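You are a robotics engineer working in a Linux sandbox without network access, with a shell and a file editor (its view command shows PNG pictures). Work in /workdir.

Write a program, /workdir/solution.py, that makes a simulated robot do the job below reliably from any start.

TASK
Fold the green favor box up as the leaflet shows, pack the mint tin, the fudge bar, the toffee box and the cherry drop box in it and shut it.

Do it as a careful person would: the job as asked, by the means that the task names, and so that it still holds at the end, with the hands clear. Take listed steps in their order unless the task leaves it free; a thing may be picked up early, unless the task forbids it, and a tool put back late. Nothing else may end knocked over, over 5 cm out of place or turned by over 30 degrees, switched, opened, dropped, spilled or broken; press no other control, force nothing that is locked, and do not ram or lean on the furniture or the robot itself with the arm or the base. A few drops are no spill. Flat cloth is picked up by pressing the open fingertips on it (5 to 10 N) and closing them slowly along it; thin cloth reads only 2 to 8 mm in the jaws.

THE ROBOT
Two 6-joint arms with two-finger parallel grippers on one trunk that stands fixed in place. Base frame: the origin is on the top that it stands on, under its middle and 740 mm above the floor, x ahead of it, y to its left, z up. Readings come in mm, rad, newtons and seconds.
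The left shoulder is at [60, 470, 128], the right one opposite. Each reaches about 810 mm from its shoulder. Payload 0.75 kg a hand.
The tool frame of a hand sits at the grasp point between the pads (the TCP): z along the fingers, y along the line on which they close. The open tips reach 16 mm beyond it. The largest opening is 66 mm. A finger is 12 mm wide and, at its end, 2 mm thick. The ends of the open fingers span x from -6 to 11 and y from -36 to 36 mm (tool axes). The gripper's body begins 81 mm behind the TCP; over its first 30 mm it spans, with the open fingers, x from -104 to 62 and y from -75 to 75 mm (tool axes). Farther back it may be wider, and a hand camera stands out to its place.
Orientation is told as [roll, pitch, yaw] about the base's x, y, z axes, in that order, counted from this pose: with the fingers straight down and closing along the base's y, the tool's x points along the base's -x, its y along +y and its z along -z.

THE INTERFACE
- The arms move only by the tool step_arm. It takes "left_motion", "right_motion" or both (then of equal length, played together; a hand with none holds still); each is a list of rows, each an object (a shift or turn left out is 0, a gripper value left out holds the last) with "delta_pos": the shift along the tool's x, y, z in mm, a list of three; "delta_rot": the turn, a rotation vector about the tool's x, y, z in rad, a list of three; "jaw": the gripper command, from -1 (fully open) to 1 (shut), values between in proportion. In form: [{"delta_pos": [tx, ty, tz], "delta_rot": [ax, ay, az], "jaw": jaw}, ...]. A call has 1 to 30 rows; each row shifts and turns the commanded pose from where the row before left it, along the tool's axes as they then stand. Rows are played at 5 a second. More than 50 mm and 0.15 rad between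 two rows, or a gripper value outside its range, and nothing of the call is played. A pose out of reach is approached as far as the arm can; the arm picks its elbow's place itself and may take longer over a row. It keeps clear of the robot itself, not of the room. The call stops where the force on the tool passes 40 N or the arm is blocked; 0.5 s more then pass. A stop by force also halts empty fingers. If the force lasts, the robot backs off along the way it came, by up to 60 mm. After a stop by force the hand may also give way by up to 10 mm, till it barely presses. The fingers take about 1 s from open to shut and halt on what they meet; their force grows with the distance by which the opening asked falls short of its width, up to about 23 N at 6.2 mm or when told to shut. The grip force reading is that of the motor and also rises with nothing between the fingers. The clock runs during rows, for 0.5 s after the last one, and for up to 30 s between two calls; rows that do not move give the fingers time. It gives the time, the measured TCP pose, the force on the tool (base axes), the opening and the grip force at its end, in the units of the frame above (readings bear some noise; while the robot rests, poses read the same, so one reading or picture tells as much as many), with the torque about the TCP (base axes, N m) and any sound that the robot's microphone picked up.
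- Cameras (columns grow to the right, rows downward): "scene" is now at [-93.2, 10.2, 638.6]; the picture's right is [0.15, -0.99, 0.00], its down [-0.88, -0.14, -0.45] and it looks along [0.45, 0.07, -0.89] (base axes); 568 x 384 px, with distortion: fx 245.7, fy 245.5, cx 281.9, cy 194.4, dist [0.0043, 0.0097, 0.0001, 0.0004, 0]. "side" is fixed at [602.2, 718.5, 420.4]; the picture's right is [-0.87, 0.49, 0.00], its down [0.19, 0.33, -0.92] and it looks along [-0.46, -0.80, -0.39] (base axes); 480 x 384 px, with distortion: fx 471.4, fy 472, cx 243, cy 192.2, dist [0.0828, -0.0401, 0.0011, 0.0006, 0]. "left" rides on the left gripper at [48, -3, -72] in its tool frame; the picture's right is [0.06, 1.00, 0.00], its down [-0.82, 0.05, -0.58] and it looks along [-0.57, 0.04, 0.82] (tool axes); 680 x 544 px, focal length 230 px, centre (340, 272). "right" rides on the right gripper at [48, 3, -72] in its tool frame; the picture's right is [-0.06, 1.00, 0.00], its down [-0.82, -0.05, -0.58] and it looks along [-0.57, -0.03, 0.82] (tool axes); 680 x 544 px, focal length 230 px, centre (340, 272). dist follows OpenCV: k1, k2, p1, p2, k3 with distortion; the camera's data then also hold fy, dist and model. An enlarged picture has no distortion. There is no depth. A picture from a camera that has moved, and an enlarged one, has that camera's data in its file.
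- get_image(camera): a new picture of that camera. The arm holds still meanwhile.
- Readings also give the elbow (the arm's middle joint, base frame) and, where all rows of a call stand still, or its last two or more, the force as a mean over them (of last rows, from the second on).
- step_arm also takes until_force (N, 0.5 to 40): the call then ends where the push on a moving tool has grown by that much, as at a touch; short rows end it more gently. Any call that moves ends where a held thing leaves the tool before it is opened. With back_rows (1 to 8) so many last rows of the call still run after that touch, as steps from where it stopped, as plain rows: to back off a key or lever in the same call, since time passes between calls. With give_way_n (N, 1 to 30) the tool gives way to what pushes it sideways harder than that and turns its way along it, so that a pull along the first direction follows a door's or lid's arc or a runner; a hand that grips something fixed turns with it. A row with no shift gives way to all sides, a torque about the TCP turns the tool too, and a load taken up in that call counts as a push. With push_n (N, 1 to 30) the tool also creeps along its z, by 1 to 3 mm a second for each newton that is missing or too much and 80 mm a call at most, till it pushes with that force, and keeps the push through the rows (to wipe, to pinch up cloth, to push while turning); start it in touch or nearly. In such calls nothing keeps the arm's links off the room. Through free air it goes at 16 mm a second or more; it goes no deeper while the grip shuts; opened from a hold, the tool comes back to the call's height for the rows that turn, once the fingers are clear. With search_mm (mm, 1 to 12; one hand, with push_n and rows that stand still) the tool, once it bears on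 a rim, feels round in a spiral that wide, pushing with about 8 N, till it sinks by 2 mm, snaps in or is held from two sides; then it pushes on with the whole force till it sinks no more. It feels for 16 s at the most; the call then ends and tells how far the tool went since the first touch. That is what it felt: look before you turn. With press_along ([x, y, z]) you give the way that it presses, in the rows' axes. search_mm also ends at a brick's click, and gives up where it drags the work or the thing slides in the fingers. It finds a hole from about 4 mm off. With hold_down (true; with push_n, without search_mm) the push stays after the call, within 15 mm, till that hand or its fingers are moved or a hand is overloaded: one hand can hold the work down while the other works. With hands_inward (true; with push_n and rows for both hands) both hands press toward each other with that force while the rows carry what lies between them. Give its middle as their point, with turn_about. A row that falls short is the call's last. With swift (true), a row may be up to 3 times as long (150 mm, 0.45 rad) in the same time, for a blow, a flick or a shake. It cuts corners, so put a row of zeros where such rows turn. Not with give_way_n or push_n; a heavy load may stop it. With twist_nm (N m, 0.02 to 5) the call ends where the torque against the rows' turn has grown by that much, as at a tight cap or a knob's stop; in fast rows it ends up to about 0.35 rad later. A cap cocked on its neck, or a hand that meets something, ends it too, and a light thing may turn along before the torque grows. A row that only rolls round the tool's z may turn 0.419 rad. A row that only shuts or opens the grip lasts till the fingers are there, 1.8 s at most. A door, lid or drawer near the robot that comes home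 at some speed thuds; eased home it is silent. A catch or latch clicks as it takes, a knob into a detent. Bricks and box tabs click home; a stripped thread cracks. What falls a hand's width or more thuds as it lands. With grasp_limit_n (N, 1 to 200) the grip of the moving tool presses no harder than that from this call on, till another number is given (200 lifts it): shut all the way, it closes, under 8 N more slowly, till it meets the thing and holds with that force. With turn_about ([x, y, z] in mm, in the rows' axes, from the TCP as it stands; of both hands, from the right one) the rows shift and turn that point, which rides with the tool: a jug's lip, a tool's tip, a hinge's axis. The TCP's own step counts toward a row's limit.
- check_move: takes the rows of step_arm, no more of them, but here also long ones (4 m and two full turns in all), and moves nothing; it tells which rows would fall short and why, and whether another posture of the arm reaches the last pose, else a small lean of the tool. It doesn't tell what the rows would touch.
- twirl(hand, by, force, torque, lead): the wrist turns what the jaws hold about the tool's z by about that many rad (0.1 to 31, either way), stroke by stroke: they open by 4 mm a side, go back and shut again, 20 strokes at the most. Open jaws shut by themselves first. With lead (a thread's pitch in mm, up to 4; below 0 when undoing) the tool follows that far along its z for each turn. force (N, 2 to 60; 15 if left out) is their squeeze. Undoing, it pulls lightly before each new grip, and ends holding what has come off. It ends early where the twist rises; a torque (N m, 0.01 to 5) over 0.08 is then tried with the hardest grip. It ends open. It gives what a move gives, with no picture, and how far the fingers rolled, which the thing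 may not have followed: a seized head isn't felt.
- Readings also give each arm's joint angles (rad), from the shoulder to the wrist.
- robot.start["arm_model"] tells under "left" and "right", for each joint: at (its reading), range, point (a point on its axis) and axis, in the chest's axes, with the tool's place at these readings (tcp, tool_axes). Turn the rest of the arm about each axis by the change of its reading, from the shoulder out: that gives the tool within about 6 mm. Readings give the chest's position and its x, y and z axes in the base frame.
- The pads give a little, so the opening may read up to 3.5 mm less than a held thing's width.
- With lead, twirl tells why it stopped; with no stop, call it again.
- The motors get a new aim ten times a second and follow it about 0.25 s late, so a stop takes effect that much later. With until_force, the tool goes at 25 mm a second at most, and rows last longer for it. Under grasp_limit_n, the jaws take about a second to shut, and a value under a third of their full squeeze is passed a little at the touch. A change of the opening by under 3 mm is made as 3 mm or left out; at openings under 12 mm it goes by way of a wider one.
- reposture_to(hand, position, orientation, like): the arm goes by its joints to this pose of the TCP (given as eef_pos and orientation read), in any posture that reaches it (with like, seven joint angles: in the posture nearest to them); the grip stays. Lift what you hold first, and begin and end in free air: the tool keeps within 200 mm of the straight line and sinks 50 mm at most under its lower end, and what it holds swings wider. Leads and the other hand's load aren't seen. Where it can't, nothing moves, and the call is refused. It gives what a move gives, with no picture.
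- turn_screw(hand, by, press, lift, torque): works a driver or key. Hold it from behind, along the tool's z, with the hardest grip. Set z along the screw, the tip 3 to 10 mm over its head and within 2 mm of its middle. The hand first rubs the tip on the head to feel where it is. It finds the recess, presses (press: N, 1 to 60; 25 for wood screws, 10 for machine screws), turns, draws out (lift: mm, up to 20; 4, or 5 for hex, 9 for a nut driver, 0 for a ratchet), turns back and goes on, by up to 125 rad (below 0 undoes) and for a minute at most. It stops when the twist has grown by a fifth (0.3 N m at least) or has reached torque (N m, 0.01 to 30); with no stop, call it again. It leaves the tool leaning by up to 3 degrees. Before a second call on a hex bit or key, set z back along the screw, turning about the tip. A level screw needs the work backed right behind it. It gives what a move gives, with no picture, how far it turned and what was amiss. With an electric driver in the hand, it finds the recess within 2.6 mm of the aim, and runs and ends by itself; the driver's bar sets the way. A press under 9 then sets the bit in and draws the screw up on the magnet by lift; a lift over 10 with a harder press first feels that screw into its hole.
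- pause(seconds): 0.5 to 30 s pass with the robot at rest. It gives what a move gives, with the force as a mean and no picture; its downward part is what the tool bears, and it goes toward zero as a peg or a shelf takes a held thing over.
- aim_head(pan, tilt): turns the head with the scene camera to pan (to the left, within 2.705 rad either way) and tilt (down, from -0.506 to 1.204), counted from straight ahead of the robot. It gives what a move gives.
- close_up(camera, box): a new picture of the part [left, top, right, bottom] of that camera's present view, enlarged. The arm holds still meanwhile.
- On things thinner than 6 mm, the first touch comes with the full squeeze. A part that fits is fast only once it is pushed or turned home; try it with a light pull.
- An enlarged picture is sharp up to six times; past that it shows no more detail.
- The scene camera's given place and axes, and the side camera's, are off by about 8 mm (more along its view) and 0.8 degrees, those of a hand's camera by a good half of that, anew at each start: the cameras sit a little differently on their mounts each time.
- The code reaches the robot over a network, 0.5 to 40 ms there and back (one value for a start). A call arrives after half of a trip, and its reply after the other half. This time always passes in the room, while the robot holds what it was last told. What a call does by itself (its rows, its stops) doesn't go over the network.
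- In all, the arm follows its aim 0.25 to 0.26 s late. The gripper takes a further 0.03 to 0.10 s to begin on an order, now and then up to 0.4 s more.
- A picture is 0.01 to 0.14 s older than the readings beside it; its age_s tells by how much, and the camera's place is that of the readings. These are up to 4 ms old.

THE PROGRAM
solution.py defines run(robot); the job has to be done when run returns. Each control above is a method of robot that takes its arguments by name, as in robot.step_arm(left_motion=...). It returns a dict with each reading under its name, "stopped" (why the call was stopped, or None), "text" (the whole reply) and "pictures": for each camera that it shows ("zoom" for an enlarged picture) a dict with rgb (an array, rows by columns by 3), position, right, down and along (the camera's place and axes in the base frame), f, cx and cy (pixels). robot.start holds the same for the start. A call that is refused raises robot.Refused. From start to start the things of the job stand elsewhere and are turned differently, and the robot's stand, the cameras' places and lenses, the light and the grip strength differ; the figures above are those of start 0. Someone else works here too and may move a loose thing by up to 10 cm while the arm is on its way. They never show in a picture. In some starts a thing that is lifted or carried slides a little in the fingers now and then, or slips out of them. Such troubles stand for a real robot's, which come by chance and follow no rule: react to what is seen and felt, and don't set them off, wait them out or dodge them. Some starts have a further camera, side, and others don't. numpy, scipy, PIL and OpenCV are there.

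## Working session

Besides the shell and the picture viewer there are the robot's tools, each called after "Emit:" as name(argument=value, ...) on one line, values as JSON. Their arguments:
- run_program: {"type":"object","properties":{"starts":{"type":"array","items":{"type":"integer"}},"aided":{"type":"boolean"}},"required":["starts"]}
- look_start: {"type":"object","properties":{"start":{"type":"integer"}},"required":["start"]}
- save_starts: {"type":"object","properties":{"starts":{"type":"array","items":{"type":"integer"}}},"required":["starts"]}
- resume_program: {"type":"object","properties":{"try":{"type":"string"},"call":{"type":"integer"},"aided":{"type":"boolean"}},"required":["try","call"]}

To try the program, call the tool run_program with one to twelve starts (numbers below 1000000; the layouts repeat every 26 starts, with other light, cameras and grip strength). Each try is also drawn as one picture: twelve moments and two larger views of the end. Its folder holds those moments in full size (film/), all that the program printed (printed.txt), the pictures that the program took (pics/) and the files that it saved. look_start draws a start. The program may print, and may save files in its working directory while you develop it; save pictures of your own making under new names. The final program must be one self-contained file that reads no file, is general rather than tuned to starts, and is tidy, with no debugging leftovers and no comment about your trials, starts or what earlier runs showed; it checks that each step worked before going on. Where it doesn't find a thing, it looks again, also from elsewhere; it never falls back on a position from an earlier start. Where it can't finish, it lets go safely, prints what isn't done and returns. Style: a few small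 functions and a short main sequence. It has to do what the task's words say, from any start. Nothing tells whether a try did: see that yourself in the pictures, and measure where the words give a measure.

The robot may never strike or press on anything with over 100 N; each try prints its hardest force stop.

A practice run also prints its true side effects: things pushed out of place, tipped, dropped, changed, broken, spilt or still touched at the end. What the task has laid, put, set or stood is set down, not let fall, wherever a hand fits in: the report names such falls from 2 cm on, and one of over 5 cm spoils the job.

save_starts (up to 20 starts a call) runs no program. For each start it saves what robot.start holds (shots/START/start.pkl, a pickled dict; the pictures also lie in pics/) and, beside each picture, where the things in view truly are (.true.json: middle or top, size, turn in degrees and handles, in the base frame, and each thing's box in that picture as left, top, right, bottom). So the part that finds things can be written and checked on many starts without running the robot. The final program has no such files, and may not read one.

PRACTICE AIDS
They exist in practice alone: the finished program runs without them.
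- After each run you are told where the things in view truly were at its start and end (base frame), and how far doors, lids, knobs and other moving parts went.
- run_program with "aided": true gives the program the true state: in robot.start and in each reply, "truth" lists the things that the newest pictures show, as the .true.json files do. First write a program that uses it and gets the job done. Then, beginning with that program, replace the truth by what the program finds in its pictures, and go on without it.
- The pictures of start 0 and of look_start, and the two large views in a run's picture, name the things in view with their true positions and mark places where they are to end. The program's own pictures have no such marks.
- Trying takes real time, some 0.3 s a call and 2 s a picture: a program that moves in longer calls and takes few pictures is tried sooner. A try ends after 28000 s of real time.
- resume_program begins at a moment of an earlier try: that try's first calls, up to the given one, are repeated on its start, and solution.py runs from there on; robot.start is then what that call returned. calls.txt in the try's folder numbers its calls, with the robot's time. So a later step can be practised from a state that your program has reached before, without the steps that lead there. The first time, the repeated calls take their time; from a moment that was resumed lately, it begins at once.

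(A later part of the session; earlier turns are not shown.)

Emit:
run_program(starts=[44,45,46,47,48,49,50,51,52,53,54,55])

```text
start 44: the program ran to its end; ended at 773 s after 517 calls; force stops 0; side effects: none; picture: runs/073_start44/film.png
truly, at the start (base frame, mm): green favor box middle [190.0, 52.0, 2.0], turned 119.0 degrees; mint tin middle [116.0, -332.0, 9.0], turned -158.0 degrees; green favor box inside top [186.0, 50.0, 3.0], turned 119.0 degrees; fudge bar middle [81.0, -241.0, 9.0], turned 50.0 degrees; toffee box middle [260.0, 279.0, 9.0], turned 176.0 degrees; cherry drop box middle [133.0, 328.0, 9.0], turned 146.0 degrees; green favor box left inner wall middle [277.0, -105.0, 2.0], turned to 0.0 degrees (shut 90.0, open 0.0); green favor box left wall top middle [263.0, -79.0, 2.0], turned to 0.0 degrees (shut 90.0, open 0.0); green favor box left front ear middle [314.0, -9.0, 2.0], turned to -0.0 degrees (shut 90.0, open 0.0); green favor box left outer wall middle [248.0, -53.0, 2.0], turned to -0.0 degrees (shut 90.0, open 0.0); green favor box left back ear middle [176.0, -86.0, 2.0], turned to 0.0 degrees (shut 90.0, open 0.0); green favor box front wall middle [260.0, 91.0, 2.0], turned to 0.0 degrees (shut 90.0, open 0.0); green favor box right front ear middle [204.0, 190.0, 2.0], turned to -0.0 degrees (shut 90.0, open 0.0); green favor box left lid wing middle [99.0, -115.0, 2.0], turned to 0.0 degrees (shut 90.0, open 0.0); green favor box back wall middle [119.0, 13.0, 2.0], turned to -0.0 degrees (shut 90.0, open 0.0); green favor box right outer wall middle [131.0, 157.0, 2.0], turned to -0.0 degrees (shut 90.0, open 0.0)
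truly, at the end (base frame, mm): green favor box middle [232.0, -4.0, 2.0], turned -92.0 degrees; mint tin middle [263.0, -50.0, 12.0], turned -92.0 degrees; green favor box inside top [236.0, -4.0, 3.0], turned -92.0 degrees; fudge bar middle [268.0, 32.0, 12.0], turned 88.0 degrees; toffee box middle [224.0, 38.0, 12.0], turned -92.0 degrees; cherry drop box middle [219.0, -40.0, 12.0], turned 89.0 degrees; green favor box right wall top middle [229.0, -94.0, 55.0], turned to 87.6 degrees (shut 90.0, open 0.0); green favor box left wall top middle [235.0, 86.0, 55.0], turned to 88.2 degrees (shut 90.0, open 0.0); green favor box right back ear middle [259.0, -95.0, 26.0], turned to 89.5 degrees (shut 90.0, open 0.0); green favor box right outer wall middle [229.0, -97.0, 28.0], turned to 89.5 degrees (shut 90.0, open 0.0); green favor box left outer wall middle [235.0, 90.0, 28.0], turned to 89.5 degrees (shut 90.0, open 0.0); green favor box left back ear middle [265.0, 85.0, 26.0], turned to 89.5 degrees (shut 90.0, open 0.0); green favor box right inner wall middle [229.0, -90.0, 29.0], turned to 91.6 degrees (shut 90.0, open 0.0); green favor box right lid wing middle [230.0, -86.0, 33.0], turned to 88.8 degrees (shut 90.0, open 0.0); green favor box left inner wall middle [235.0, 82.0, 29.0], turned to 91.0 degrees (shut 90.0, open 0.0); green favor box left lid wing middle [235.0, 78.0, 33.0], turned to 88.8 degrees (shut 90.0, open 0.0)
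truly, parts that move: green favor box left inner wall turns from 90 (shut) to 0 (open) degrees: 0 at the start, 0 to 108.3 on the way, 91 at the end; green favor box left wall top turns from 90 (shut) to 0 (open) degrees: 0 at the start, 0 to 99.2 on the way, 88.2 at the end; green favor box left front ear turns from 90 (shut) to 0 (open) degrees: -0 at the start, -37.7 to 153.5 on the way, 89.5 at the end; green favor box left outer wall turns from 90 (shut) to 0 (open) degrees: -0 at the start, -0 to 90.5 on the way, 89.5 at the end; green favor box left back ear turns from 90 (shut) to 0 (open) degrees: 0 at the start, -40.5 to 151.7 on the way, 89.5 at the end; green favor box front wall turns from 90 (shut) to 0 (open) degrees: 0 at the start, 0 to 149.1 on the way, 89.1 at the end; green favor box right front ear turns from 90 (shut) to 0 (open) degrees: -0 at the start, -37.7 to 153.6 on the way, 89.5 at the end; green favor box left lid wing turns from 90 (shut) to 0 (open) degrees: 0 at the start, 0 to 111.2 on the way, 88.8 at the end
Trouble: the mint tin had to be drawn clear first
Trouble: the cherry drop box had to be drawn clear first
The box is folded, packed and shut.

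start 45: the program ran to its end; ended at 781 s after 516 calls; force stops 0; side effects: none; picture: runs/073_start45/film.png
truly, at the start (base frame, mm): green favor box middle [246.0, 55.0, 2.0], turned 97.0 degrees; mint tin middle [312.0, -306.0, 9.0], turned 9.0 degrees; green favor box inside top [242.0, 54.0, 3.0], turned 97.0 degrees; fudge bar middle [221.0, -240.0, 9.0], turned -166.0 degrees; toffee box middle [316.0, 339.0, 9.0], turned 43.0 degrees; cherry drop box middle [86.0, 256.0, 9.0], turned -15.0 degrees; green favor box left inner wall middle [268.0, -123.0, 2.0], turned to 0.0 degrees (shut 90.0, open 0.0); green favor box left front ear middle [339.0, -48.0, 2.0], turned to -0.0 degrees (shut 90.0, open 0.0); green favor box left wall top middle [265.0, -94.0, 2.0], turned to 0.0 degrees (shut 90.0, open 0.0); green favor box left outer wall middle [261.0, -64.0, 2.0], turned to -0.0 degrees (shut 90.0, open 0.0); green favor box right front ear middle [311.0, 177.0, 2.0], turned to -0.0 degrees (shut 90.0, open 0.0); green favor box front wall middle [326.0, 65.0, 2.0], turned to 0.0 degrees (shut 90.0, open 0.0); green favor box right outer wall middle [231.0, 174.0, 2.0], turned to -0.0 degrees (shut 90.0, open 0.0); green favor box right wall top middle [228.0, 203.0, 2.0], turned to 0.0 degrees (shut 90.0, open 0.0); green favor box left back ear middle [182.0, -68.0, 2.0], turned to 0.0 degrees (shut 90.0, open 0.0); green favor box right inner wall middle [224.0, 232.0, 2.0], turned to 0.0 degrees (shut 90.0, open 0.0)
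truly, at the end (base frame, mm): green favor box middle [234.0, 0.0, 2.0], turned -91.0 degrees; mint tin middle [265.0, -46.0, 12.0], turned 89.0 degrees; green favor box inside top [238.0, 0.0, 3.0], turned -91.0 degrees; fudge bar middle [270.0, 35.0, 12.0], turned -91.0 degrees; toffee box middle [225.0, 42.0, 12.0], turned -91.0 degrees; cherry drop box middle [222.0, -40.0, 12.0], turned -91.0 degrees; green favor box left wall top middle [236.0, 90.0, 55.0], turned to 89.5 degrees (shut 90.0, open 0.0); green favor box right wall top middle [232.0, -90.0, 55.0], turned to 88.4 degrees (shut 90.0, open 0.0); green favor box left outer wall middle [236.0, 93.0, 28.0], turned to 89.5 degrees (shut 90.0, open 0.0); green favor box left back ear middle [266.0, 89.0, 26.0], turned to 89.5 degrees (shut 90.0, open 0.0); green favor box left inner wall middle [236.0, 86.0, 29.0], turned to 89.7 degrees (shut 90.0, open 0.0); green favor box left lid wing middle [236.0, 82.0, 34.0], turned to 88.7 degrees (shut 90.0, open 0.0); green favor box right back ear middle [262.0, -91.0, 26.0], turned to 89.5 degrees (shut 90.0, open 0.0); green favor box right outer wall middle [232.0, -94.0, 28.0], turned to 89.5 degrees (shut 90.0, open 0.0); green favor box left front ear middle [205.0, 91.0, 27.0], turned to 89.5 degrees (shut 90.0, open 0.0); green favor box right inner wall middle [232.0, -87.0, 29.0], turned to 90.8 degrees (shut 90.0, open 0.0)
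truly, parts that move: green favor box left inner wall turns from 90 (shut) to 0 (open) degrees: 0 at the start, 0 to 109.7 on the way, 89.7 at the end; green favor box left front ear turns from 90 (shut) to 0 (open) degrees: -0 at the start, -21.4 to 154.9 on the way, 89.5 at the end; green favor box left wall top turns from 90 (shut) to 0 (open) degrees: 0 at the start, 0 to 98.5 on the way, 89.5 at the end; green favor box left outer wall turns from 90 (shut) to 0 (open) degrees: -0 at the start, -0 to 90.5 on the way, 89.5 at the end; green favor box right front ear turns from 90 (shut) to 0 (open) degrees: -0 at the start, -21.4 to 154 on the way, 89.5 at the end; green favor box front wall turns from 90 (shut) to 0 (open) degrees: 0 at the start, 0 to 143.9 on the way, 89.2 at the end; green favor box right outer wall turns from 90 (shut) to 0 (open) degrees: -0 at the start, -0 to 90.5 on the way, 89.5 at the end; green favor box right wall top turns from 90 (shut) to 0 (open) degrees: 0 at the start, 0 to 98.9 on the way, 88.4 at the end
Trouble: a move was stopped: stopped in row 7 (left hand): the held thing left the tool; the commanded pose is now the measured one
The box is folded, packed and shut.

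start 46: the program ran to its end; ended at 141 s after 125 calls; force stops 0; side effects: none; picture: runs/073_start46/film.png
truly, at the start (base frame, mm): green favor box middle [162.0, 11.0, 2.0], turned 81.0 degrees; mint tin middle [122.0, -286.0, 9.0], turned -12.0 degrees; green favor box inside top [158.0, 11.0, 3.0], turned 81.0 degrees; fudge bar middle [245.0, -244.0, 9.0], turned -134.0 degrees; toffee box middle [2.0, 231.0, 9.0], turned -23.0 degrees; cherry drop box middle [134.0, 340.0, 9.0], turned -162.0 degrees; green favor box left front ear middle [222.0, -114.0, 2.0], turned to -0.0 degrees (shut 90.0, open 0.0); green favor box front wall middle [241.0, -2.0, 2.0], turned to 0.0 degrees (shut 90.0, open 0.0); green favor box left outer wall middle [143.0, -108.0, 2.0], turned to -0.0 degrees (shut 90.0, open 0.0); green favor box left wall top middle [139.0, -137.0, 2.0], turned to 0.0 degrees (shut 90.0, open 0.0); green favor box right front ear middle [258.0, 110.0, 2.0], turned to -0.0 degrees (shut 90.0, open 0.0); green favor box left inner wall middle [134.0, -166.0, 2.0], turned to 0.0 degrees (shut 90.0, open 0.0); green favor box right inner wall middle [190.0, 188.0, 2.0], turned to 0.0 degrees (shut 90.0, open 0.0); green favor box right wall top middle [186.0, 159.0, 2.0], turned to 0.0 degrees (shut 90.0, open 0.0); green favor box right outer wall middle [181.0, 129.0, 2.0], turned to -0.0 degrees (shut 90.0, open 0.0); green favor box left back ear middle [66.0, -89.0, 2.0], turned to 0.0 degrees (shut 90.0, open 0.0)
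truly, at the end (base frame, mm): green favor box middle [209.0, 31.0, 2.0], turned 88.0 degrees; mint tin middle [122.0, -286.0, 9.0], turned -12.0 degrees; green favor box inside top [205.0, 31.0, 3.0], turned 88.0 degrees; fudge bar middle [36.0, -231.0, 9.0], turned -91.0 degrees; toffee box middle [2.0, 231.0, 9.0], turned -23.0 degrees; cherry drop box middle [134.0, 340.0, 9.0], turned -162.0 degrees; green favor box right inner wall middle [215.0, 210.0, 2.0], turned to -0.0 degrees (shut 90.0, open 0.0); green favor box right wall top middle [214.0, 181.0, 2.0], turned to 0.3 degrees (shut 90.0, open 0.0); green favor box right front ear middle [292.0, 142.0, 2.0], turned to 0.0 degrees (shut 90.0, open 0.0); green favor box right outer wall middle [213.0, 151.0, 2.0], turned to 0.1 degrees (shut 90.0, open 0.0); green favor box left inner wall middle [204.0, -148.0, 2.0], turned to -0.0 degrees (shut 90.0, open 0.0); green favor box left wall top middle [205.0, -119.0, 2.0], turned to 0.2 degrees (shut 90.0, open 0.0); green favor box left front ear middle [285.0, -85.0, 2.0], turned to 0.2 degrees (shut 90.0, open 0.0); green favor box right back ear middle [134.0, 147.0, 2.0], turned to 0.3 degrees (shut 90.0, open 0.0); green favor box left outer wall middle [205.0, -89.0, 2.0], turned to 0.0 degrees (shut 90.0, open 0.0); green favor box left back ear middle [127.0, -80.0, 2.0], turned to 0.4 degrees (shut 90.0, open 0.0)
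truly, parts that move: green favor box left front ear turns from 90 (shut) to 0 (open) degrees: -0 at the start, -0 to 0.2 on the way, 0.2 at the end; green favor box front wall turns from 90 (shut) to 0 (open) degrees: 0 at the start, 0 to 0.1 on the way, 0.1 at the end; green favor box left outer wall turns from 90 (shut) to 0 (open) degrees: -0 at the start, -0.1 to 0.1 on the way, 0 at the end; green favor box left wall top turns from 90 (shut) to 0 (open) degrees: 0 at the start, 0 to 0.2 on the way, 0.2 at the end; green favor box right front ear turns from 90 (shut) to 0 (open) degrees: -0 at the start, -0 to -0 on the way, 0 at the end; green favor box left inner wall turns from 90 (shut) to 0 (open) degrees: 0 at the start, 0 to 0 on the way, -0 at the end; green favor box right inner wall turns from 90 (shut) to 0 (open) degrees: 0 at the start, 0 to 0 on the way, -0 at the end; green favor box right wall top turns from 90 (shut) to 0 (open) degrees: 0 at the start, 0 to 0.3 on the way, 0.3 at the end
Trouble: the box is not as expected
Trouble: the box is not as expected
Trouble: the box is not as expected
Stopped: no success in 3 tries. Not done: fold the front wall; turn the box round; fold the back wall; fold the ears; fold the side walls; lock the tabs; pack the mint tin; pack the fudge bar; pack the toffee box; pack the cherry drop box; shut the lid

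start 47: the program ran to its end; ended at 888 s after 632 calls; force stops 0; side effects: none; picture: runs/073_start47/film.png
truly, at the start (base frame, mm): green favor box middle [171.0, -18.0, 2.0], turned 118.0 degrees; mint tin middle [160.0, -354.0, 9.0], turned -51.0 degrees; green favor box inside top [167.0, -20.0, 3.0], turned 118.0 degrees; fudge bar middle [67.0, -242.0, 9.0], turned 9.0 degrees; toffee box middle [97.0, 300.0, 9.0], turned 151.0 degrees; cherry drop box middle [275.0, 329.0, 9.0], turned 121.0 degrees; green favor box left front ear middle [293.0, -82.0, 2.0], turned to -0.0 degrees (shut 90.0, open 0.0); green favor box left outer wall middle [226.0, -125.0, 2.0], turned to -0.0 degrees (shut 90.0, open 0.0); green favor box left wall top middle [240.0, -151.0, 2.0], turned to 0.0 degrees (shut 90.0, open 0.0); green favor box left inner wall middle [254.0, -177.0, 2.0], turned to 0.0 degrees (shut 90.0, open 0.0); green favor box left back ear middle [153.0, -155.0, 2.0], turned to 0.0 degrees (shut 90.0, open 0.0); green favor box front wall middle [242.0, 19.0, 2.0], turned to 0.0 degrees (shut 90.0, open 0.0); green favor box right front ear middle [188.0, 119.0, 2.0], turned to -0.0 degrees (shut 90.0, open 0.0); green favor box back wall middle [99.0, -56.0, 2.0], turned to -0.0 degrees (shut 90.0, open 0.0); green favor box left lid wing middle [75.0, -182.0, 2.0], turned to 0.0 degrees (shut 90.0, open 0.0); green favor box right outer wall middle [115.0, 88.0, 2.0], turned to -0.0 degrees (shut 90.0, open 0.0)
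truly, at the end (base frame, mm): green favor box middle [246.0, -1.0, 2.0], turned -94.0 degrees; mint tin middle [274.0, -48.0, 12.0], turned -94.0 degrees; green favor box inside top [250.0, -1.0, 3.0], turned -94.0 degrees; fudge bar middle [282.0, 33.0, 12.0], turned 86.0 degrees; toffee box middle [240.0, 41.0, 12.0], turned 86.0 degrees; cherry drop box middle [231.0, -39.0, 12.0], turned 86.0 degrees; green favor box left wall top middle [252.0, 89.0, 55.0], turned to 89.1 degrees (shut 90.0, open 0.0); green favor box right wall top middle [239.0, -91.0, 55.0], turned to 88.7 degrees (shut 90.0, open 0.0); green favor box right back ear middle [269.0, -93.0, 26.0], turned to 89.5 degrees (shut 90.0, open 0.0); green favor box left outer wall middle [253.0, 92.0, 28.0], turned to 89.5 degrees (shut 90.0, open 0.0); green favor box right outer wall middle [239.0, -94.0, 28.0], turned to 89.5 degrees (shut 90.0, open 0.0); green favor box left back ear middle [282.0, 87.0, 26.0], turned to 89.5 degrees (shut 90.0, open 0.0); green favor box left inner wall middle [252.0, 85.0, 29.0], turned to 90.1 degrees (shut 90.0, open 0.0); green favor box left lid wing middle [252.0, 81.0, 33.0], turned to 88.8 degrees (shut 90.0, open 0.0); green favor box right inner wall middle [240.0, -87.0, 29.0], turned to 90.5 degrees (shut 90.0, open 0.0); green favor box right lid wing middle [240.0, -83.0, 33.0], turned to 88.8 degrees (shut 90.0, open 0.0)
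truly, parts that move: green favor box left front ear turns from 90 (shut) to 0 (open) degrees: -0 at the start, -42.3 to 157.7 on the way, 89.5 at the end; green favor box left outer wall turns from 90 (shut) to 0 (open) degrees: -0 at the start, -0 to 90.5 on the way, 89.5 at the end; green favor box left wall top turns from 90 (shut) to 0 (open) degrees: 0 at the start, 0 to 99.1 on the way, 89.1 at the end; green favor box left inner wall turns from 90 (shut) to 0 (open) degrees: 0 at the start, 0 to 100.9 on the way, 90.1 at the end; green favor box left back ear turns from 90 (shut) to 0 (open) degrees: 0 at the start, -40.7 to 149.4 on the way, 89.5 at the end; green favor box front wall turns from 90 (shut) to 0 (open) degrees: 0 at the start, 0 to 150.3 on the way, 89.2 at the end; green favor box right front ear turns from 90 (shut) to 0 (open) degrees: -0 at the start, -42.3 to 156.2 on the way, 89.5 at the end; green favor box back wall turns from 90 (shut) to 0 (open) degrees: -0 at the start, -0.1 to 159 on the way, 91.3 at the end
Trouble: the mint tin had to be drawn clear first
Trouble: the fudge bar is not where it was
Trouble: the fudge bar had to be drawn clear first
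Trouble: the toffee box had to be drawn clear first
The box is folded, packed and shut.

start 48: the program ran to its end; ended at 701 s after 436 calls; force stops 0; side effects: none; picture: runs/073_start48/film.png
truly, at the start (base frame, mm): green favor box middle [155.0, 23.0, 2.0], turned 79.0 degrees; mint tin middle [296.0, -265.0, 9.0], turned 15.0 degrees; green favor box inside top [151.0, 23.0, 3.0], turned 79.0 degrees; fudge bar middle [122.0, -277.0, 9.0], turned 32.0 degrees; toffee box middle [193.0, 320.0, 9.0], turned 40.0 degrees; cherry drop box middle [71.0, 288.0, 9.0], turned 70.0 degrees; green favor box left front ear middle [211.0, -104.0, 2.0], turned to -0.0 degrees (shut 90.0, open 0.0); green favor box front wall middle [234.0, 7.0, 2.0], turned to 0.0 degrees (shut 90.0, open 0.0); green favor box left outer wall middle [132.0, -95.0, 2.0], turned to -0.0 degrees (shut 90.0, open 0.0); green favor box left wall top middle [127.0, -124.0, 2.0], turned to 0.0 degrees (shut 90.0, open 0.0); green favor box left inner wall middle [121.0, -153.0, 2.0], turned to 0.0 degrees (shut 90.0, open 0.0); green favor box right front ear middle [255.0, 119.0, 2.0], turned to -0.0 degrees (shut 90.0, open 0.0); green favor box right inner wall middle [190.0, 199.0, 2.0], turned to 0.0 degrees (shut 90.0, open 0.0); green favor box right wall top middle [184.0, 170.0, 2.0], turned to 0.0 degrees (shut 90.0, open 0.0); green favor box right outer wall middle [178.0, 140.0, 2.0], turned to -0.0 degrees (shut 90.0, open 0.0); green favor box left back ear middle [56.0, -74.0, 2.0], turned to 0.0 degrees (shut 90.0, open 0.0)
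truly, at the end (base frame, mm): green favor box middle [243.0, 4.0, 2.0], turned -94.0 degrees; mint tin middle [272.0, -41.0, 12.0], turned 86.0 degrees; green favor box inside top [247.0, 4.0, 3.0], turned -94.0 degrees; fudge bar middle [280.0, 40.0, 12.0], turned 86.0 degrees; toffee box middle [236.0, 48.0, 12.0], turned 87.0 degrees; cherry drop box middle [229.0, -33.0, 12.0], turned 87.0 degrees; green favor box left wall top middle [248.0, 95.0, 55.0], turned to 90.8 degrees (shut 90.0, open 0.0); green favor box right wall top middle [237.0, -86.0, 55.0], turned to 89.4 degrees (shut 90.0, open 0.0); green favor box left outer wall middle [248.0, 98.0, 28.0], turned to 89.5 degrees (shut 90.0, open 0.0); green favor box left back ear middle [278.0, 93.0, 26.0], turned to 89.5 degrees (shut 90.0, open 0.0); green favor box left inner wall middle [248.0, 91.0, 28.0], turned to 88.4 degrees (shut 90.0, open 0.0); green favor box right back ear middle [267.0, -87.0, 26.0], turned to 89.5 degrees (shut 90.0, open 0.0); green favor box left lid wing middle [248.0, 87.0, 33.0], turned to 88.8 degrees (shut 90.0, open 0.0); green favor box right outer wall middle [237.0, -89.0, 28.0], turned to 89.5 degrees (shut 90.0, open 0.0); green favor box left front ear middle [217.0, 96.0, 27.0], turned to 89.5 degrees (shut 90.0, open 0.0); green favor box right inner wall middle [237.0, -82.0, 29.0], turned to 89.8 degrees (shut 90.0, open 0.0)
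truly, parts that move: green favor box left front ear turns from 90 (shut) to 0 (open) degrees: -0 at the start, -40.8 to 153.1 on the way, 89.5 at the end; green favor box front wall turns from 90 (shut) to 0 (open) degrees: 0 at the start, 0 to 149.9 on the way, 89 at the end; green favor box left outer wall turns from 90 (shut) to 0 (open) degrees: -0 at the start, -0 to 90.5 on the way, 89.5 at the end; green favor box left wall top turns from 90 (shut) to 0 (open) degrees: 0 at the start, 0 to 99.2 on the way, 90.8 at the end; green favor box left inner wall turns from 90 (shut) to 0 (open) degrees: 0 at the start, 0 to 110.1 on the way, 88.4 at the end; green favor box right front ear turns from 90 (shut) to 0 (open) degrees: -0 at the start, -40.8 to 154.5 on the way, 89.5 at the end; green favor box right inner wall turns from 90 (shut) to 0 (open) degrees: 0 at the start, 0 to 108.4 on the way, 89.8 at the end; green favor box right wall top turns from 90 (shut) to 0 (open) degrees: 0 at the start, 0 to 99.2 on the way, 89.4 at the end
The box is folded, packed and shut.

start 49: the program ran to its end; ended at 769 s after 483 calls; force stops 0; side effects: none; picture: runs/073_start49/film.png
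truly, at the start (base frame, mm): green favor box middle [212.0, 28.0, 2.0], turned 61.0 degrees; mint tin middle [13.0, -240.0, 9.0], turned -44.0 degrees; green favor box inside top [209.0, 30.0, 3.0], turned 61.0 degrees; fudge bar middle [330.0, -248.0, 9.0], turned 132.0 degrees; toffee box middle [280.0, 373.0, 9.0], turned 145.0 degrees; cherry drop box middle [172.0, 253.0, 9.0], turned -110.0 degrees; green favor box right inner wall middle [298.0, 185.0, 2.0], turned to 0.0 degrees (shut 90.0, open 0.0); green favor box right wall top middle [284.0, 160.0, 2.0], turned to 0.0 degrees (shut 90.0, open 0.0); green favor box right outer wall middle [270.0, 133.0, 2.0], turned to -0.0 degrees (shut 90.0, open 0.0); green favor box left front ear middle [227.0, -109.0, 2.0], turned to -0.0 degrees (shut 90.0, open 0.0); green favor box right front ear middle [336.0, 90.0, 2.0], turned to -0.0 degrees (shut 90.0, open 0.0); green favor box front wall middle [283.0, -10.0, 2.0], turned to 0.0 degrees (shut 90.0, open 0.0); green favor box right back ear middle [197.0, 166.0, 2.0], turned to 0.0 degrees (shut 90.0, open 0.0); green favor box left outer wall middle [154.0, -77.0, 2.0], turned to -0.0 degrees (shut 90.0, open 0.0); green favor box left wall top middle [140.0, -103.0, 2.0], turned to 0.0 degrees (shut 90.0, open 0.0); green favor box left inner wall middle [126.0, -129.0, 2.0], turned to 0.0 degrees (shut 90.0, open 0.0)
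truly, at the end (base frame, mm): green favor box middle [227.0, 1.0, 2.0], turned -92.0 degrees; mint tin middle [257.0, -46.0, 12.0], turned -92.0 degrees; green favor box inside top [231.0, 1.0, 3.0], turned -92.0 degrees; fudge bar middle [264.0, 36.0, 12.0], turned 88.0 degrees; toffee box middle [220.0, 42.0, 12.0], turned 88.0 degrees; cherry drop box middle [215.0, -35.0, 12.0], turned -91.0 degrees; green favor box left wall top middle [231.0, 91.0, 55.0], turned to 89.1 degrees (shut 90.0, open 0.0); green favor box right wall top middle [223.0, -89.0, 55.0], turned to 90.3 degrees (shut 90.0, open 0.0); green favor box left outer wall middle [231.0, 94.0, 28.0], turned to 89.5 degrees (shut 90.0, open 0.0); green favor box left back ear middle [261.0, 90.0, 26.0], turned to 89.5 degrees (shut 90.0, open 0.0); green favor box right back ear middle [253.0, -90.0, 26.0], turned to 89.5 degrees (shut 90.0, open 0.0); green favor box right outer wall middle [223.0, -93.0, 28.0], turned to 89.5 degrees (shut 90.0, open 0.0); green favor box left inner wall middle [231.0, 87.0, 29.0], turned to 90.1 degrees (shut 90.0, open 0.0); green favor box left lid wing middle [231.0, 83.0, 34.0], turned to 88.8 degrees (shut 90.0, open 0.0); green favor box right inner wall middle [224.0, -85.0, 29.0], turned to 88.9 degrees (shut 90.0, open 0.0); green favor box right lid wing middle [224.0, -81.0, 34.0], turned to 88.7 degrees (shut 90.0, open 0.0)
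truly, parts that move: green favor box right inner wall turns from 90 (shut) to 0 (open) degrees: 0 at the start, 0 to 109.9 on the way, 88.9 at the end; green favor box right wall top turns from 90 (shut) to 0 (open) degrees: 0 at the start, 0 to 98.2 on the way, 90.3 at the end; green favor box right outer wall turns from 90 (shut) to 0 (open) degrees: -0 at the start, -0 to 90.5 on the way, 89.5 at the end; green favor box left front ear turns from 90 (shut) to 0 (open) degrees: -0 at the start, -27.9 to 152.1 on the way, 89.5 at the end; green favor box right front ear turns from 90 (shut) to 0 (open) degrees: -0 at the start, -27.9 to 157.4 on the way, 89.5 at the end; green favor box front wall turns from 90 (shut) to 0 (open) degrees: 0 at the start, -0.1 to 146.8 on the way, 89 at the end; green favor box right back ear turns from 90 (shut) to 0 (open) degrees: 0 at the start, -70.3 to 151.4 on the way, 89.5 at the end; green favor box left outer wall turns from 90 (shut) to 0 (open) degrees: -0 at the start, -0 to 90.5 on the way, 89.5 at the end
The box is folded, packed and shut.

start 50: the program ran to its end; ended at 796 s after 553 calls; force stops 0; side effects: none; picture: runs/073_start50/film.png
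truly, at the start (base frame, mm): green favor box middle [223.0, -11.0, 2.0], turned 93.0 degrees; mint tin middle [26.0, -306.0, 9.0], turned 116.0 degrees; green favor box inside top [219.0, -11.0, 3.0], turned 93.0 degrees; fudge bar middle [167.0, -274.0, 9.0], turned -66.0 degrees; toffee box middle [62.0, 231.0, 9.0], turned -8.0 degrees; cherry drop box middle [72.0, 339.0, 9.0], turned 111.0 degrees; green favor box right front ear middle [296.0, 107.0, 2.0], turned to -0.0 degrees (shut 90.0, open 0.0); green favor box front wall middle [303.0, -7.0, 2.0], turned to 0.0 degrees (shut 90.0, open 0.0); green favor box right outer wall middle [216.0, 109.0, 2.0], turned to -0.0 degrees (shut 90.0, open 0.0); green favor box right wall top middle [215.0, 139.0, 2.0], turned to 0.0 degrees (shut 90.0, open 0.0); green favor box right inner wall middle [213.0, 168.0, 2.0], turned to 0.0 degrees (shut 90.0, open 0.0); green favor box left front ear middle [308.0, -120.0, 2.0], turned to -0.0 degrees (shut 90.0, open 0.0); green favor box left inner wall middle [233.0, -190.0, 2.0], turned to 0.0 degrees (shut 90.0, open 0.0); green favor box left wall top middle [231.0, -161.0, 2.0], turned to 0.0 degrees (shut 90.0, open 0.0); green favor box left outer wall middle [230.0, -131.0, 2.0], turned to -0.0 degrees (shut 90.0, open 0.0); green favor box right back ear middle [138.0, 98.0, 2.0], turned to 0.0 degrees (shut 90.0, open 0.0)
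truly, at the end (base frame, mm): green favor box middle [236.0, 7.0, 2.0], turned -92.0 degrees; mint tin middle [266.0, -39.0, 12.0], turned 88.0 degrees; green favor box inside top [240.0, 7.0, 3.0], turned -92.0 degrees; fudge bar middle [272.0, 42.0, 12.0], turned -93.0 degrees; toffee box middle [229.0, 51.0, 12.0], turned -92.0 degrees; cherry drop box middle [223.0, -28.0, 12.0], turned 88.0 degrees; green favor box left wall top middle [240.0, 98.0, 55.0], turned to 87.5 degrees (shut 90.0, open 0.0); green favor box right wall top middle [232.0, -83.0, 55.0], turned to 89.5 degrees (shut 90.0, open 0.0); green favor box left outer wall middle [240.0, 101.0, 28.0], turned to 89.5 degrees (shut 90.0, open 0.0); green favor box left back ear middle [269.0, 96.0, 26.0], turned to 89.5 degrees (shut 90.0, open 0.0); green favor box left inner wall middle [239.0, 94.0, 29.0], turned to 91.7 degrees (shut 90.0, open 0.0); green favor box left lid wing middle [239.0, 90.0, 34.0], turned to 88.8 degrees (shut 90.0, open 0.0); green favor box right back ear middle [262.0, -84.0, 26.0], turned to 89.5 degrees (shut 90.0, open 0.0); green favor box right outer wall middle [232.0, -86.0, 28.0], turned to 89.5 degrees (shut 90.0, open 0.0); green favor box left front ear middle [209.0, 99.0, 27.0], turned to 89.5 degrees (shut 90.0, open 0.0); green favor box right inner wall middle [232.0, -79.0, 29.0], turned to 89.8 degrees (shut 90.0, open 0.0)
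truly, parts that move: green favor box right front ear turns from 90 (shut) to 0 (open) degrees: -0 at the start, -35.9 to 155.1 on the way, 89.5 at the end; green favor box front wall turns from 90 (shut) to 0 (open) degrees: 0 at the start, 0 to 148.7 on the way, 89 at the end; green favor box right outer wall turns from 90 (shut) to 0 (open) degrees: -0 at the start, -0 to 90.5 on the way, 89.5 at the end; green favor box right wall top turns from 90 (shut) to 0 (open) degrees: 0 at the start, 0 to 98.7 on the way, 89.5 at the end; green favor box right inner wall turns from 90 (shut) to 0 (open) degrees: 0 at the start, 0 to 109.5 on the way, 89.8 at the end; green favor box left front ear turns from 90 (shut) to 0 (open) degrees: -0 at the start, -35.9 to 153.1 on the way, 89.5 at the end; green favor box left inner wall turns from 90 (shut) to 0 (open) degrees: 0 at the start, 0 to 109.7 on the way, 91.7 at the end; green favor box left wall top turns from 90 (shut) to 0 (open) degrees: 0 at the start, 0 to 98.5 on the way, 87.5 at the end
Trouble: the mint tin had to be drawn clear first
Trouble: the cherry drop box had to be drawn clear first
The box is folded, packed and shut.

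start 51: the program ran to its end; ended at 756 s after 481 calls; force stops 0; side effects: none; picture: runs/073_start51/film.png
truly, at the start (base frame, mm): green favor box middle [241.0, -69.0, 2.0], turned 115.0 degrees; mint tin middle [166.0, -320.0, 9.0], turned -142.0 degrees; green favor box inside top [237.0, -71.0, 3.0], turned 115.0 degrees; fudge bar middle [268.0, -503.0, 9.0], turned -46.0 degrees; toffee box middle [283.0, 327.0, 9.0], turned 91.0 degrees; cherry drop box middle [113.0, 264.0, 9.0], turned 177.0 degrees; green favor box right front ear middle [264.0, 67.0, 2.0], turned to -0.0 degrees (shut 90.0, open 0.0); green favor box front wall middle [313.0, -35.0, 2.0], turned to 0.0 degrees (shut 90.0, open 0.0); green favor box right outer wall middle [189.0, 39.0, 2.0], turned to -0.0 degrees (shut 90.0, open 0.0); green favor box right wall top middle [177.0, 66.0, 2.0], turned to 0.0 degrees (shut 90.0, open 0.0); green favor box right inner wall middle [164.0, 93.0, 2.0], turned to 0.0 degrees (shut 90.0, open 0.0); green favor box left inner wall middle [317.0, -231.0, 2.0], turned to 0.0 degrees (shut 90.0, open 0.0); green favor box left wall top middle [305.0, -205.0, 2.0], turned to 0.0 degrees (shut 90.0, open 0.0); green favor box left front ear middle [361.0, -138.0, 2.0], turned to -0.0 degrees (shut 90.0, open 0.0); green favor box left outer wall middle [292.0, -178.0, 2.0], turned to -0.0 degrees (shut 90.0, open 0.0); green favor box right back ear middle [121.0, -1.0, 2.0], turned to 0.0 degrees (shut 90.0, open 0.0)
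truly, at the end (base frame, mm): green favor box middle [241.0, -5.0, 2.0], turned -95.0 degrees; mint tin middle [269.0, -51.0, 12.0], turned -95.0 degrees; green favor box inside top [245.0, -5.0, 3.0], turned -95.0 degrees; fudge bar middle [279.0, 28.0, 12.0], turned 85.0 degrees; toffee box middle [237.0, 38.0, 12.0], turned 85.0 degrees; cherry drop box middle [227.0, -42.0, 12.0], turned 84.0 degrees; green favor box right wall top middle [233.0, -95.0, 55.0], turned to 89.2 degrees (shut 90.0, open 0.0); green favor box left wall top middle [250.0, 85.0, 55.0], turned to 89.3 degrees (shut 90.0, open 0.0); green favor box right back ear middle [263.0, -97.0, 26.0], turned to 89.5 degrees (shut 90.0, open 0.0); green favor box right outer wall middle [233.0, -98.0, 28.0], turned to 89.5 degrees (shut 90.0, open 0.0); green favor box left outer wall middle [250.0, 88.0, 28.0], turned to 89.5 degrees (shut 90.0, open 0.0); green favor box right inner wall middle [233.0, -91.0, 29.0], turned to 90.0 degrees (shut 90.0, open 0.0); green favor box right lid wing middle [234.0, -87.0, 33.0], turned to 88.8 degrees (shut 90.0, open 0.0); green favor box left back ear middle [279.0, 82.0, 26.0], turned to 89.5 degrees (shut 90.0, open 0.0); green favor box left inner wall middle [249.0, 81.0, 29.0], turned to 89.9 degrees (shut 90.0, open 0.0); green favor box left lid wing middle [249.0, 77.0, 33.0], turned to 88.8 degrees (shut 90.0, open 0.0)
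truly, parts that move: green favor box right front ear turns from 90 (shut) to 0 (open) degrees: -0 at the start, -35.3 to 154.1 on the way, 89.5 at the end; green favor box front wall turns from 90 (shut) to 0 (open) degrees: 0 at the start, 0 to 148.5 on the way, 89 at the end; green favor box right outer wall turns from 90 (shut) to 0 (open) degrees: -0 at the start, -0 to 90.5 on the way, 89.5 at the end; green favor box right wall top turns from 90 (shut) to 0 (open) degrees: 0 at the start, 0 to 98.5 on the way, 89.2 at the end; green favor box right inner wall turns from 90 (shut) to 0 (open) degrees: 0 at the start, 0 to 110.2 on the way, 90 at the end; green favor box left inner wall turns from 90 (shut) to 0 (open) degrees: 0 at the start, 0 to 109.5 on the way, 89.9 at the end; green favor box left wall top turns from 90 (shut) to 0 (open) degrees: 0 at the start, 0 to 98.4 on the way, 89.3 at the end; green favor box left front ear turns from 90 (shut) to 0 (open) degrees: -0 at the start, -35.3 to 154.6 on the way, 89.5 at the end
The box is folded, packed and shut.

start 52: the program ran to its end; ended at 804 s after 536 calls; force stops 0; side effects: none; picture: runs/073_start52/film.png
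truly, at the start (base frame, mm): green favor box middle [226.0, 27.0, 2.0], turned 99.0 degrees; mint tin middle [181.0, -317.0, 9.0], turned -153.0 degrees; green favor box inside top [222.0, 26.0, 3.0], turned 99.0 degrees; fudge bar middle [175.0, -209.0, 9.0], turned -44.0 degrees; toffee box middle [221.0, 351.0, 9.0], turned 131.0 degrees; cherry drop box middle [89.0, 242.0, 9.0], turned -93.0 degrees; green favor box left front ear middle [322.0, -72.0, 2.0], turned to -0.0 degrees (shut 90.0, open 0.0); green favor box left wall top middle [250.0, -121.0, 2.0], turned to 0.0 degrees (shut 90.0, open 0.0); green favor box left inner wall middle [254.0, -150.0, 2.0], turned to 0.0 degrees (shut 90.0, open 0.0); green favor box left outer wall middle [245.0, -92.0, 2.0], turned to -0.0 degrees (shut 90.0, open 0.0); green favor box front wall middle [305.0, 40.0, 2.0], turned to 0.0 degrees (shut 90.0, open 0.0); green favor box left back ear middle [166.0, -98.0, 2.0], turned to 0.0 degrees (shut 90.0, open 0.0); green favor box right front ear middle [286.0, 152.0, 2.0], turned to -0.0 degrees (shut 90.0, open 0.0); green favor box back wall middle [146.0, 14.0, 2.0], turned to -0.0 degrees (shut 90.0, open 0.0); green favor box right wall top middle [202.0, 175.0, 2.0], turned to 0.0 degrees (shut 90.0, open 0.0); green favor box right outer wall middle [207.0, 145.0, 2.0], turned to -0.0 degrees (shut 90.0, open 0.0)
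truly, at the end (base frame, mm): green favor box middle [240.0, -3.0, 2.0], turned -93.0 degrees; mint tin middle [270.0, -48.0, 12.0], turned -93.0 degrees; green favor box inside top [244.0, -3.0, 3.0], turned -93.0 degrees; fudge bar middle [277.0, 28.0, 12.0], turned -93.0 degrees; toffee box middle [233.0, 38.0, 12.0], turned 88.0 degrees; cherry drop box middle [227.0, -41.0, 12.0], turned -92.0 degrees; green favor box right wall top middle [236.0, -93.0, 55.0], turned to 89.1 degrees (shut 90.0, open 0.0); green favor box left wall top middle [245.0, 87.0, 55.0], turned to 89.0 degrees (shut 90.0, open 0.0); green favor box right back ear middle [266.0, -95.0, 26.0], turned to 89.5 degrees (shut 90.0, open 0.0); green favor box right outer wall middle [236.0, -97.0, 28.0], turned to 89.5 degrees (shut 90.0, open 0.0); green favor box left outer wall middle [245.0, 90.0, 28.0], turned to 89.5 degrees (shut 90.0, open 0.0); green favor box left back ear middle [274.0, 85.0, 26.0], turned to 89.5 degrees (shut 90.0, open 0.0); green favor box right inner wall middle [237.0, -90.0, 29.0], turned to 90.2 degrees (shut 90.0, open 0.0); green favor box right lid wing middle [237.0, -86.0, 33.0], turned to 88.8 degrees (shut 90.0, open 0.0); green favor box left inner wall middle [244.0, 83.0, 29.0], turned to 90.3 degrees (shut 90.0, open 0.0); green favor box left lid wing middle [244.0, 79.0, 33.0], turned to 88.8 degrees (shut 90.0, open 0.0)
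truly, parts that move: green favor box left front ear turns from 90 (shut) to 0 (open) degrees: -0 at the start, -11.3 to 155.3 on the way, 89.5 at the end; green favor box left wall top turns from 90 (shut) to 0 (open) degrees: 0 at the start, 0 to 99.2 on the way, 89 at the end; green favor box left inner wall turns from 90 (shut) to 0 (open) degrees: 0 at the start, 0 to 109.7 on the way, 90.3 at the end; green favor box left outer wall turns from 90 (shut) to 0 (open) degrees: -0 at the start, -0 to 90.5 on the way, 89.5 at the end; green favor box front wall turns from 90 (shut) to 0 (open) degrees: 0 at the start, 0 to 140.1 on the way, 89.1 at the end; green favor box left back ear turns from 90 (shut) to 0 (open) degrees: 0 at the start, -41.4 to 150.7 on the way, 89.5 at the end; green favor box right front ear turns from 90 (shut) to 0 (open) degrees: -0 at the start, -11.3 to 151.9 on the way, 89.5 at the end; green favor box back wall turns from 90 (shut) to 0 (open) degrees: -0 at the start, -0 to 159.5 on the way, 91.4 at the end
The box is folded, packed and shut.

start 53: the program ran to its end; ended at 852 s after 586 calls; force stops 0; side effects: none; picture: runs/073_start53/film.png
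truly, at the start (base frame, mm): green favor box middle [223.0, -14.0, 2.0], turned 79.0 degrees; mint tin middle [277.0, -246.0, 9.0], turned 25.0 degrees; green favor box inside top [219.0, -13.0, 3.0], turned 79.0 degrees; fudge bar middle [107.0, -317.0, 9.0], turned -98.0 degrees; toffee box middle [136.0, 320.0, 9.0], turned 153.0 degrees; cherry drop box middle [288.0, 280.0, 9.0], turned 132.0 degrees; green favor box left front ear middle [278.0, -140.0, 2.0], turned to -0.0 degrees (shut 90.0, open 0.0); green favor box front wall middle [301.0, -29.0, 2.0], turned to 0.0 degrees (shut 90.0, open 0.0); green favor box right inner wall middle [258.0, 162.0, 2.0], turned to 0.0 degrees (shut 90.0, open 0.0); green favor box right front ear middle [323.0, 82.0, 2.0], turned to -0.0 degrees (shut 90.0, open 0.0); green favor box right wall top middle [253.0, 133.0, 2.0], turned to 0.0 degrees (shut 90.0, open 0.0); green favor box left outer wall middle [199.0, -131.0, 2.0], turned to -0.0 degrees (shut 90.0, open 0.0); green favor box left wall top middle [193.0, -160.0, 2.0], turned to 0.0 degrees (shut 90.0, open 0.0); green favor box right outer wall middle [247.0, 104.0, 2.0], turned to -0.0 degrees (shut 90.0, open 0.0); green favor box left inner wall middle [187.0, -189.0, 2.0], turned to 0.0 degrees (shut 90.0, open 0.0); green favor box left back ear middle [123.0, -109.0, 2.0], turned to 0.0 degrees (shut 90.0, open 0.0)
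truly, at the end (base frame, mm): green favor box middle [238.0, -2.0, 2.0], turned -92.0 degrees; mint tin middle [268.0, -50.0, 12.0], turned 88.0 degrees; green favor box inside top [242.0, -3.0, 3.0], turned -92.0 degrees; fudge bar middle [275.0, 32.0, 12.0], turned -92.0 degrees; toffee box middle [231.0, 41.0, 12.0], turned 88.0 degrees; cherry drop box middle [226.0, -40.0, 12.0], turned 88.0 degrees; green favor box right wall top middle [235.0, -93.0, 55.0], turned to 88.9 degrees (shut 90.0, open 0.0); green favor box left wall top middle [242.0, 88.0, 55.0], turned to 87.5 degrees (shut 90.0, open 0.0); green favor box right back ear middle [264.0, -94.0, 26.0], turned to 89.5 degrees (shut 90.0, open 0.0); green favor box right outer wall middle [234.0, -96.0, 28.0], turned to 89.5 degrees (shut 90.0, open 0.0); green favor box left outer wall middle [242.0, 91.0, 28.0], turned to 89.5 degrees (shut 90.0, open 0.0); green favor box left back ear middle [272.0, 86.0, 26.0], turned to 89.5 degrees (shut 90.0, open 0.0); green favor box right inner wall middle [235.0, -89.0, 29.0], turned to 90.3 degrees (shut 90.0, open 0.0); green favor box right lid wing middle [235.0, -85.0, 34.0], turned to 88.7 degrees (shut 90.0, open 0.0); green favor box left inner wall middle [242.0, 84.0, 29.0], turned to 91.8 degrees (shut 90.0, open 0.0); green favor box left lid wing middle [242.0, 80.0, 34.0], turned to 88.8 degrees (shut 90.0, open 0.0)
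truly, parts that move: green favor box left front ear turns from 90 (shut) to 0 (open) degrees: -0 at the start, -27.9 to 149.3 on the way, 89.5 at the end; green favor box front wall turns from 90 (shut) to 0 (open) degrees: 0 at the start, 0 to 146.6 on the way, 89.1 at the end; green favor box right inner wall turns from 90 (shut) to 0 (open) degrees: 0 at the start, 0 to 109.7 on the way, 90.3 at the end; green favor box right front ear turns from 90 (shut) to 0 (open) degrees: -0 at the start, -27.9 to 153.9 on the way, 89.5 at the end; green favor box right wall top turns from 90 (shut) to 0 (open) degrees: 0 at the start, 0 to 98.7 on the way, 88.9 at the end; green favor box left outer wall turns from 90 (shut) to 0 (open) degrees: -0 at the start, -0 to 90.5 on the way, 89.5 at the end; green favor box left wall top turns from 90 (shut) to 0 (open) degrees: 0 at the start, 0 to 98.5 on the way, 87.5 at the end; green favor box right outer wall turns from 90 (shut) to 0 (open) degrees: -0 at the start, -0 to 90.5 on the way, 89.5 at the end
Trouble: the fudge bar had to be drawn clear first
Trouble: the toffee box had to be drawn clear first
The box is folded, packed and shut.

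start 54: the program ran to its end; ended at 776 s after 501 calls; force stops 0; side effects: none; picture: runs/073_start54/film.png
truly, at the start (base frame, mm): green favor box middle [178.0, 5.0, 2.0], turned 67.0 degrees; mint tin middle [254.0, -357.0, 9.0], turned 57.0 degrees; green favor box inside top [174.0, 6.0, 3.0], turned 67.0 degrees; fudge bar middle [26.0, -249.0, 9.0], turned 147.0 degrees; toffee box middle [162.0, 310.0, 9.0], turned 91.0 degrees; cherry drop box middle [307.0, 250.0, 9.0], turned 17.0 degrees; green favor box right front ear middle [295.0, 78.0, 2.0], turned to -0.0 degrees (shut 90.0, open 0.0); green favor box right wall top middle [236.0, 143.0, 2.0], turned to 0.0 degrees (shut 90.0, open 0.0); green favor box right inner wall middle [248.0, 170.0, 2.0], turned to 0.0 degrees (shut 90.0, open 0.0); green favor box right outer wall middle [225.0, 115.0, 2.0], turned to -0.0 degrees (shut 90.0, open 0.0); green favor box left front ear middle [206.0, -131.0, 2.0], turned to -0.0 degrees (shut 90.0, open 0.0); green favor box front wall middle [252.0, -27.0, 2.0], turned to 0.0 degrees (shut 90.0, open 0.0); green favor box right back ear middle [149.0, 140.0, 2.0], turned to 0.0 degrees (shut 90.0, open 0.0); green favor box left outer wall middle [131.0, -106.0, 2.0], turned to -0.0 degrees (shut 90.0, open 0.0); green favor box left wall top middle [119.0, -133.0, 2.0], turned to 0.0 degrees (shut 90.0, open 0.0); green favor box left inner wall middle [108.0, -160.0, 2.0], turned to 0.0 degrees (shut 90.0, open 0.0)
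truly, at the end (base frame, mm): green favor box middle [235.0, 1.0, 2.0], turned -92.0 degrees; mint tin middle [265.0, -48.0, 12.0], turned 88.0 degrees; green favor box inside top [239.0, 1.0, 3.0], turned -92.0 degrees; fudge bar middle [272.0, 34.0, 12.0], turned 88.0 degrees; toffee box middle [227.0, 43.0, 12.0], turned 88.0 degrees; cherry drop box middle [222.0, -35.0, 12.0], turned 88.0 degrees; green favor box left wall top middle [239.0, 91.0, 55.0], turned to 87.9 degrees (shut 90.0, open 0.0); green favor box right wall top middle [232.0, -89.0, 55.0], turned to 91.0 degrees (shut 90.0, open 0.0); green favor box left outer wall middle [239.0, 94.0, 28.0], turned to 89.5 degrees (shut 90.0, open 0.0); green favor box right back ear middle [262.0, -90.0, 26.0], turned to 89.5 degrees (shut 90.0, open 0.0); green favor box left back ear middle [269.0, 90.0, 26.0], turned to 89.5 degrees (shut 90.0, open 0.0); green favor box right outer wall middle [232.0, -93.0, 28.0], turned to 89.5 degrees (shut 90.0, open 0.0); green favor box left inner wall middle [239.0, 87.0, 29.0], turned to 91.3 degrees (shut 90.0, open 0.0); green favor box left lid wing middle [239.0, 83.0, 33.0], turned to 88.8 degrees (shut 90.0, open 0.0); green favor box right inner wall middle [232.0, -85.0, 28.0], turned to 88.2 degrees (shut 90.0, open 0.0); green favor box right lid wing middle [232.0, -81.0, 33.0], turned to 88.8 degrees (shut 90.0, open 0.0)
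truly, parts that move: green favor box right front ear turns from 90 (shut) to 0 (open) degrees: -0 at the start, -42.1 to 155.8 on the way, 89.5 at the end; green favor box right wall top turns from 90 (shut) to 0 (open) degrees: 0 at the start, 0 to 98.2 on the way, 91 at the end; green favor box right inner wall turns from 90 (shut) to 0 (open) degrees: 0 at the start, 0 to 101.2 on the way, 88.2 at the end; green favor box right outer wall turns from 90 (shut) to 0 (open) degrees: -0 at the start, -0 to 90.5 on the way, 89.5 at the end; green favor box left front ear turns from 90 (shut) to 0 (open) degrees: -0 at the start, -42.1 to 151.6 on the way, 89.5 at the end; green favor box front wall turns from 90 (shut) to 0 (open) degrees: 0 at the start, 0 to 150.2 on the way, 89.1 at the end; green favor box right back ear turns from 90 (shut) to 0 (open) degrees: 0 at the start, -56.5 to 153.6 on the way, 89.5 at the end; green favor box left outer wall turns from 90 (shut) to 0 (open) degrees: -0 at the start, -0 to 90.5 on the way, 89.5 at the end
The box is folded, packed and shut.

start 55: the program ran to its end; ended at 806 s after 524 calls; force stops 0; side effects: none; picture: runs/073_start55/film.png
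truly, at the start (base frame, mm): green favor box middle [242.0, -32.0, 2.0], turned 100.0 degrees; mint tin middle [195.0, -305.0, 9.0], turned -110.0 degrees; green favor box inside top [238.0, -33.0, 3.0], turned 100.0 degrees; fudge bar middle [255.0, -413.0, 9.0], turned 9.0 degrees; toffee box middle [164.0, 260.0, 9.0], turned -3.0 degrees; cherry drop box middle [268.0, 266.0, 9.0], turned 169.0 degrees; green favor box right front ear middle [300.0, 94.0, 2.0], turned to -0.0 degrees (shut 90.0, open 0.0); green favor box front wall middle [321.0, -18.0, 2.0], turned to 0.0 degrees (shut 90.0, open 0.0); green favor box right outer wall middle [221.0, 86.0, 2.0], turned to -0.0 degrees (shut 90.0, open 0.0); green favor box right wall top middle [216.0, 116.0, 2.0], turned to 0.0 degrees (shut 90.0, open 0.0); green favor box left front ear middle [339.0, -130.0, 2.0], turned to -0.0 degrees (shut 90.0, open 0.0); green favor box right inner wall middle [211.0, 145.0, 2.0], turned to 0.0 degrees (shut 90.0, open 0.0); green favor box left wall top middle [268.0, -179.0, 2.0], turned to 0.0 degrees (shut 90.0, open 0.0); green favor box left outer wall middle [262.0, -150.0, 2.0], turned to -0.0 degrees (shut 90.0, open 0.0); green favor box left inner wall middle [273.0, -208.0, 2.0], turned to 0.0 degrees (shut 90.0, open 0.0); green favor box left back ear middle [183.0, -157.0, 2.0], turned to 0.0 degrees (shut 90.0, open 0.0)
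truly, at the end (base frame, mm): green favor box middle [243.0, 0.0, 2.0], turned -93.0 degrees; mint tin middle [272.0, -47.0, 12.0], turned -94.0 degrees; green favor box inside top [247.0, 0.0, 3.0], turned -93.0 degrees; fudge bar middle [280.0, 33.0, 12.0], turned 87.0 degrees; toffee box middle [237.0, 41.0, 12.0], turned -92.0 degrees; cherry drop box middle [229.0, -38.0, 12.0], turned -94.0 degrees; green favor box left wall top middle [248.0, 90.0, 55.0], turned to 87.8 degrees (shut 90.0, open 0.0); green favor box right wall top middle [237.0, -90.0, 55.0], turned to 87.9 degrees (shut 90.0, open 0.0); green favor box left outer wall middle [249.0, 93.0, 28.0], turned to 89.5 degrees (shut 90.0, open 0.0); green favor box right back ear middle [267.0, -92.0, 26.0], turned to 89.5 degrees (shut 90.0, open 0.0); green favor box left back ear middle [278.0, 88.0, 26.0], turned to 89.5 degrees (shut 90.0, open 0.0); green favor box right outer wall middle [237.0, -94.0, 28.0], turned to 89.5 degrees (shut 90.0, open 0.0); green favor box left inner wall middle [248.0, 86.0, 29.0], turned to 91.5 degrees (shut 90.0, open 0.0); green favor box left lid wing middle [248.0, 82.0, 33.0], turned to 88.8 degrees (shut 90.0, open 0.0); green favor box right inner wall middle [238.0, -86.0, 29.0], turned to 91.3 degrees (shut 90.0, open 0.0); green favor box right lid wing middle [238.0, -82.0, 33.0], turned to 88.8 degrees (shut 90.0, open 0.0)
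truly, parts that move: green favor box right front ear turns from 90 (shut) to 0 (open) degrees: -0 at the start, -12 to 156.7 on the way, 89.5 at the end; green favor box front wall turns from 90 (shut) to 0 (open) degrees: 0 at the start, 0 to 140.4 on the way, 89.1 at the end; green favor box right outer wall turns from 90 (shut) to 0 (open) degrees: -0 at the start, -0 to 90.5 on the way, 89.5 at the end; green favor box right wall top turns from 90 (shut) to 0 (open) degrees: 0 at the start, 0 to 99 on the way, 87.9 at the end; green favor box left front ear turns from 90 (shut) to 0 (open) degrees: -0 at the start, -12 to 153.4 on the way, 89.5 at the end; green favor box right inner wall turns from 90 (shut) to 0 (open) degrees: 0 at the start, 0 to 109.6 on the way, 91.3 at the end; green favor box left wall top turns from 90 (shut) to 0 (open) degrees: 0 at the start, 0 to 98.7 on the way, 87.8 at the end; green favor box left outer wall turns from 90 (shut) to 0 (open) degrees: -0 at the start, -0 to 90.5 on the way, 89.5 at the end
Trouble: the fudge bar is not where it was
The box is folded, packed and shut.
```

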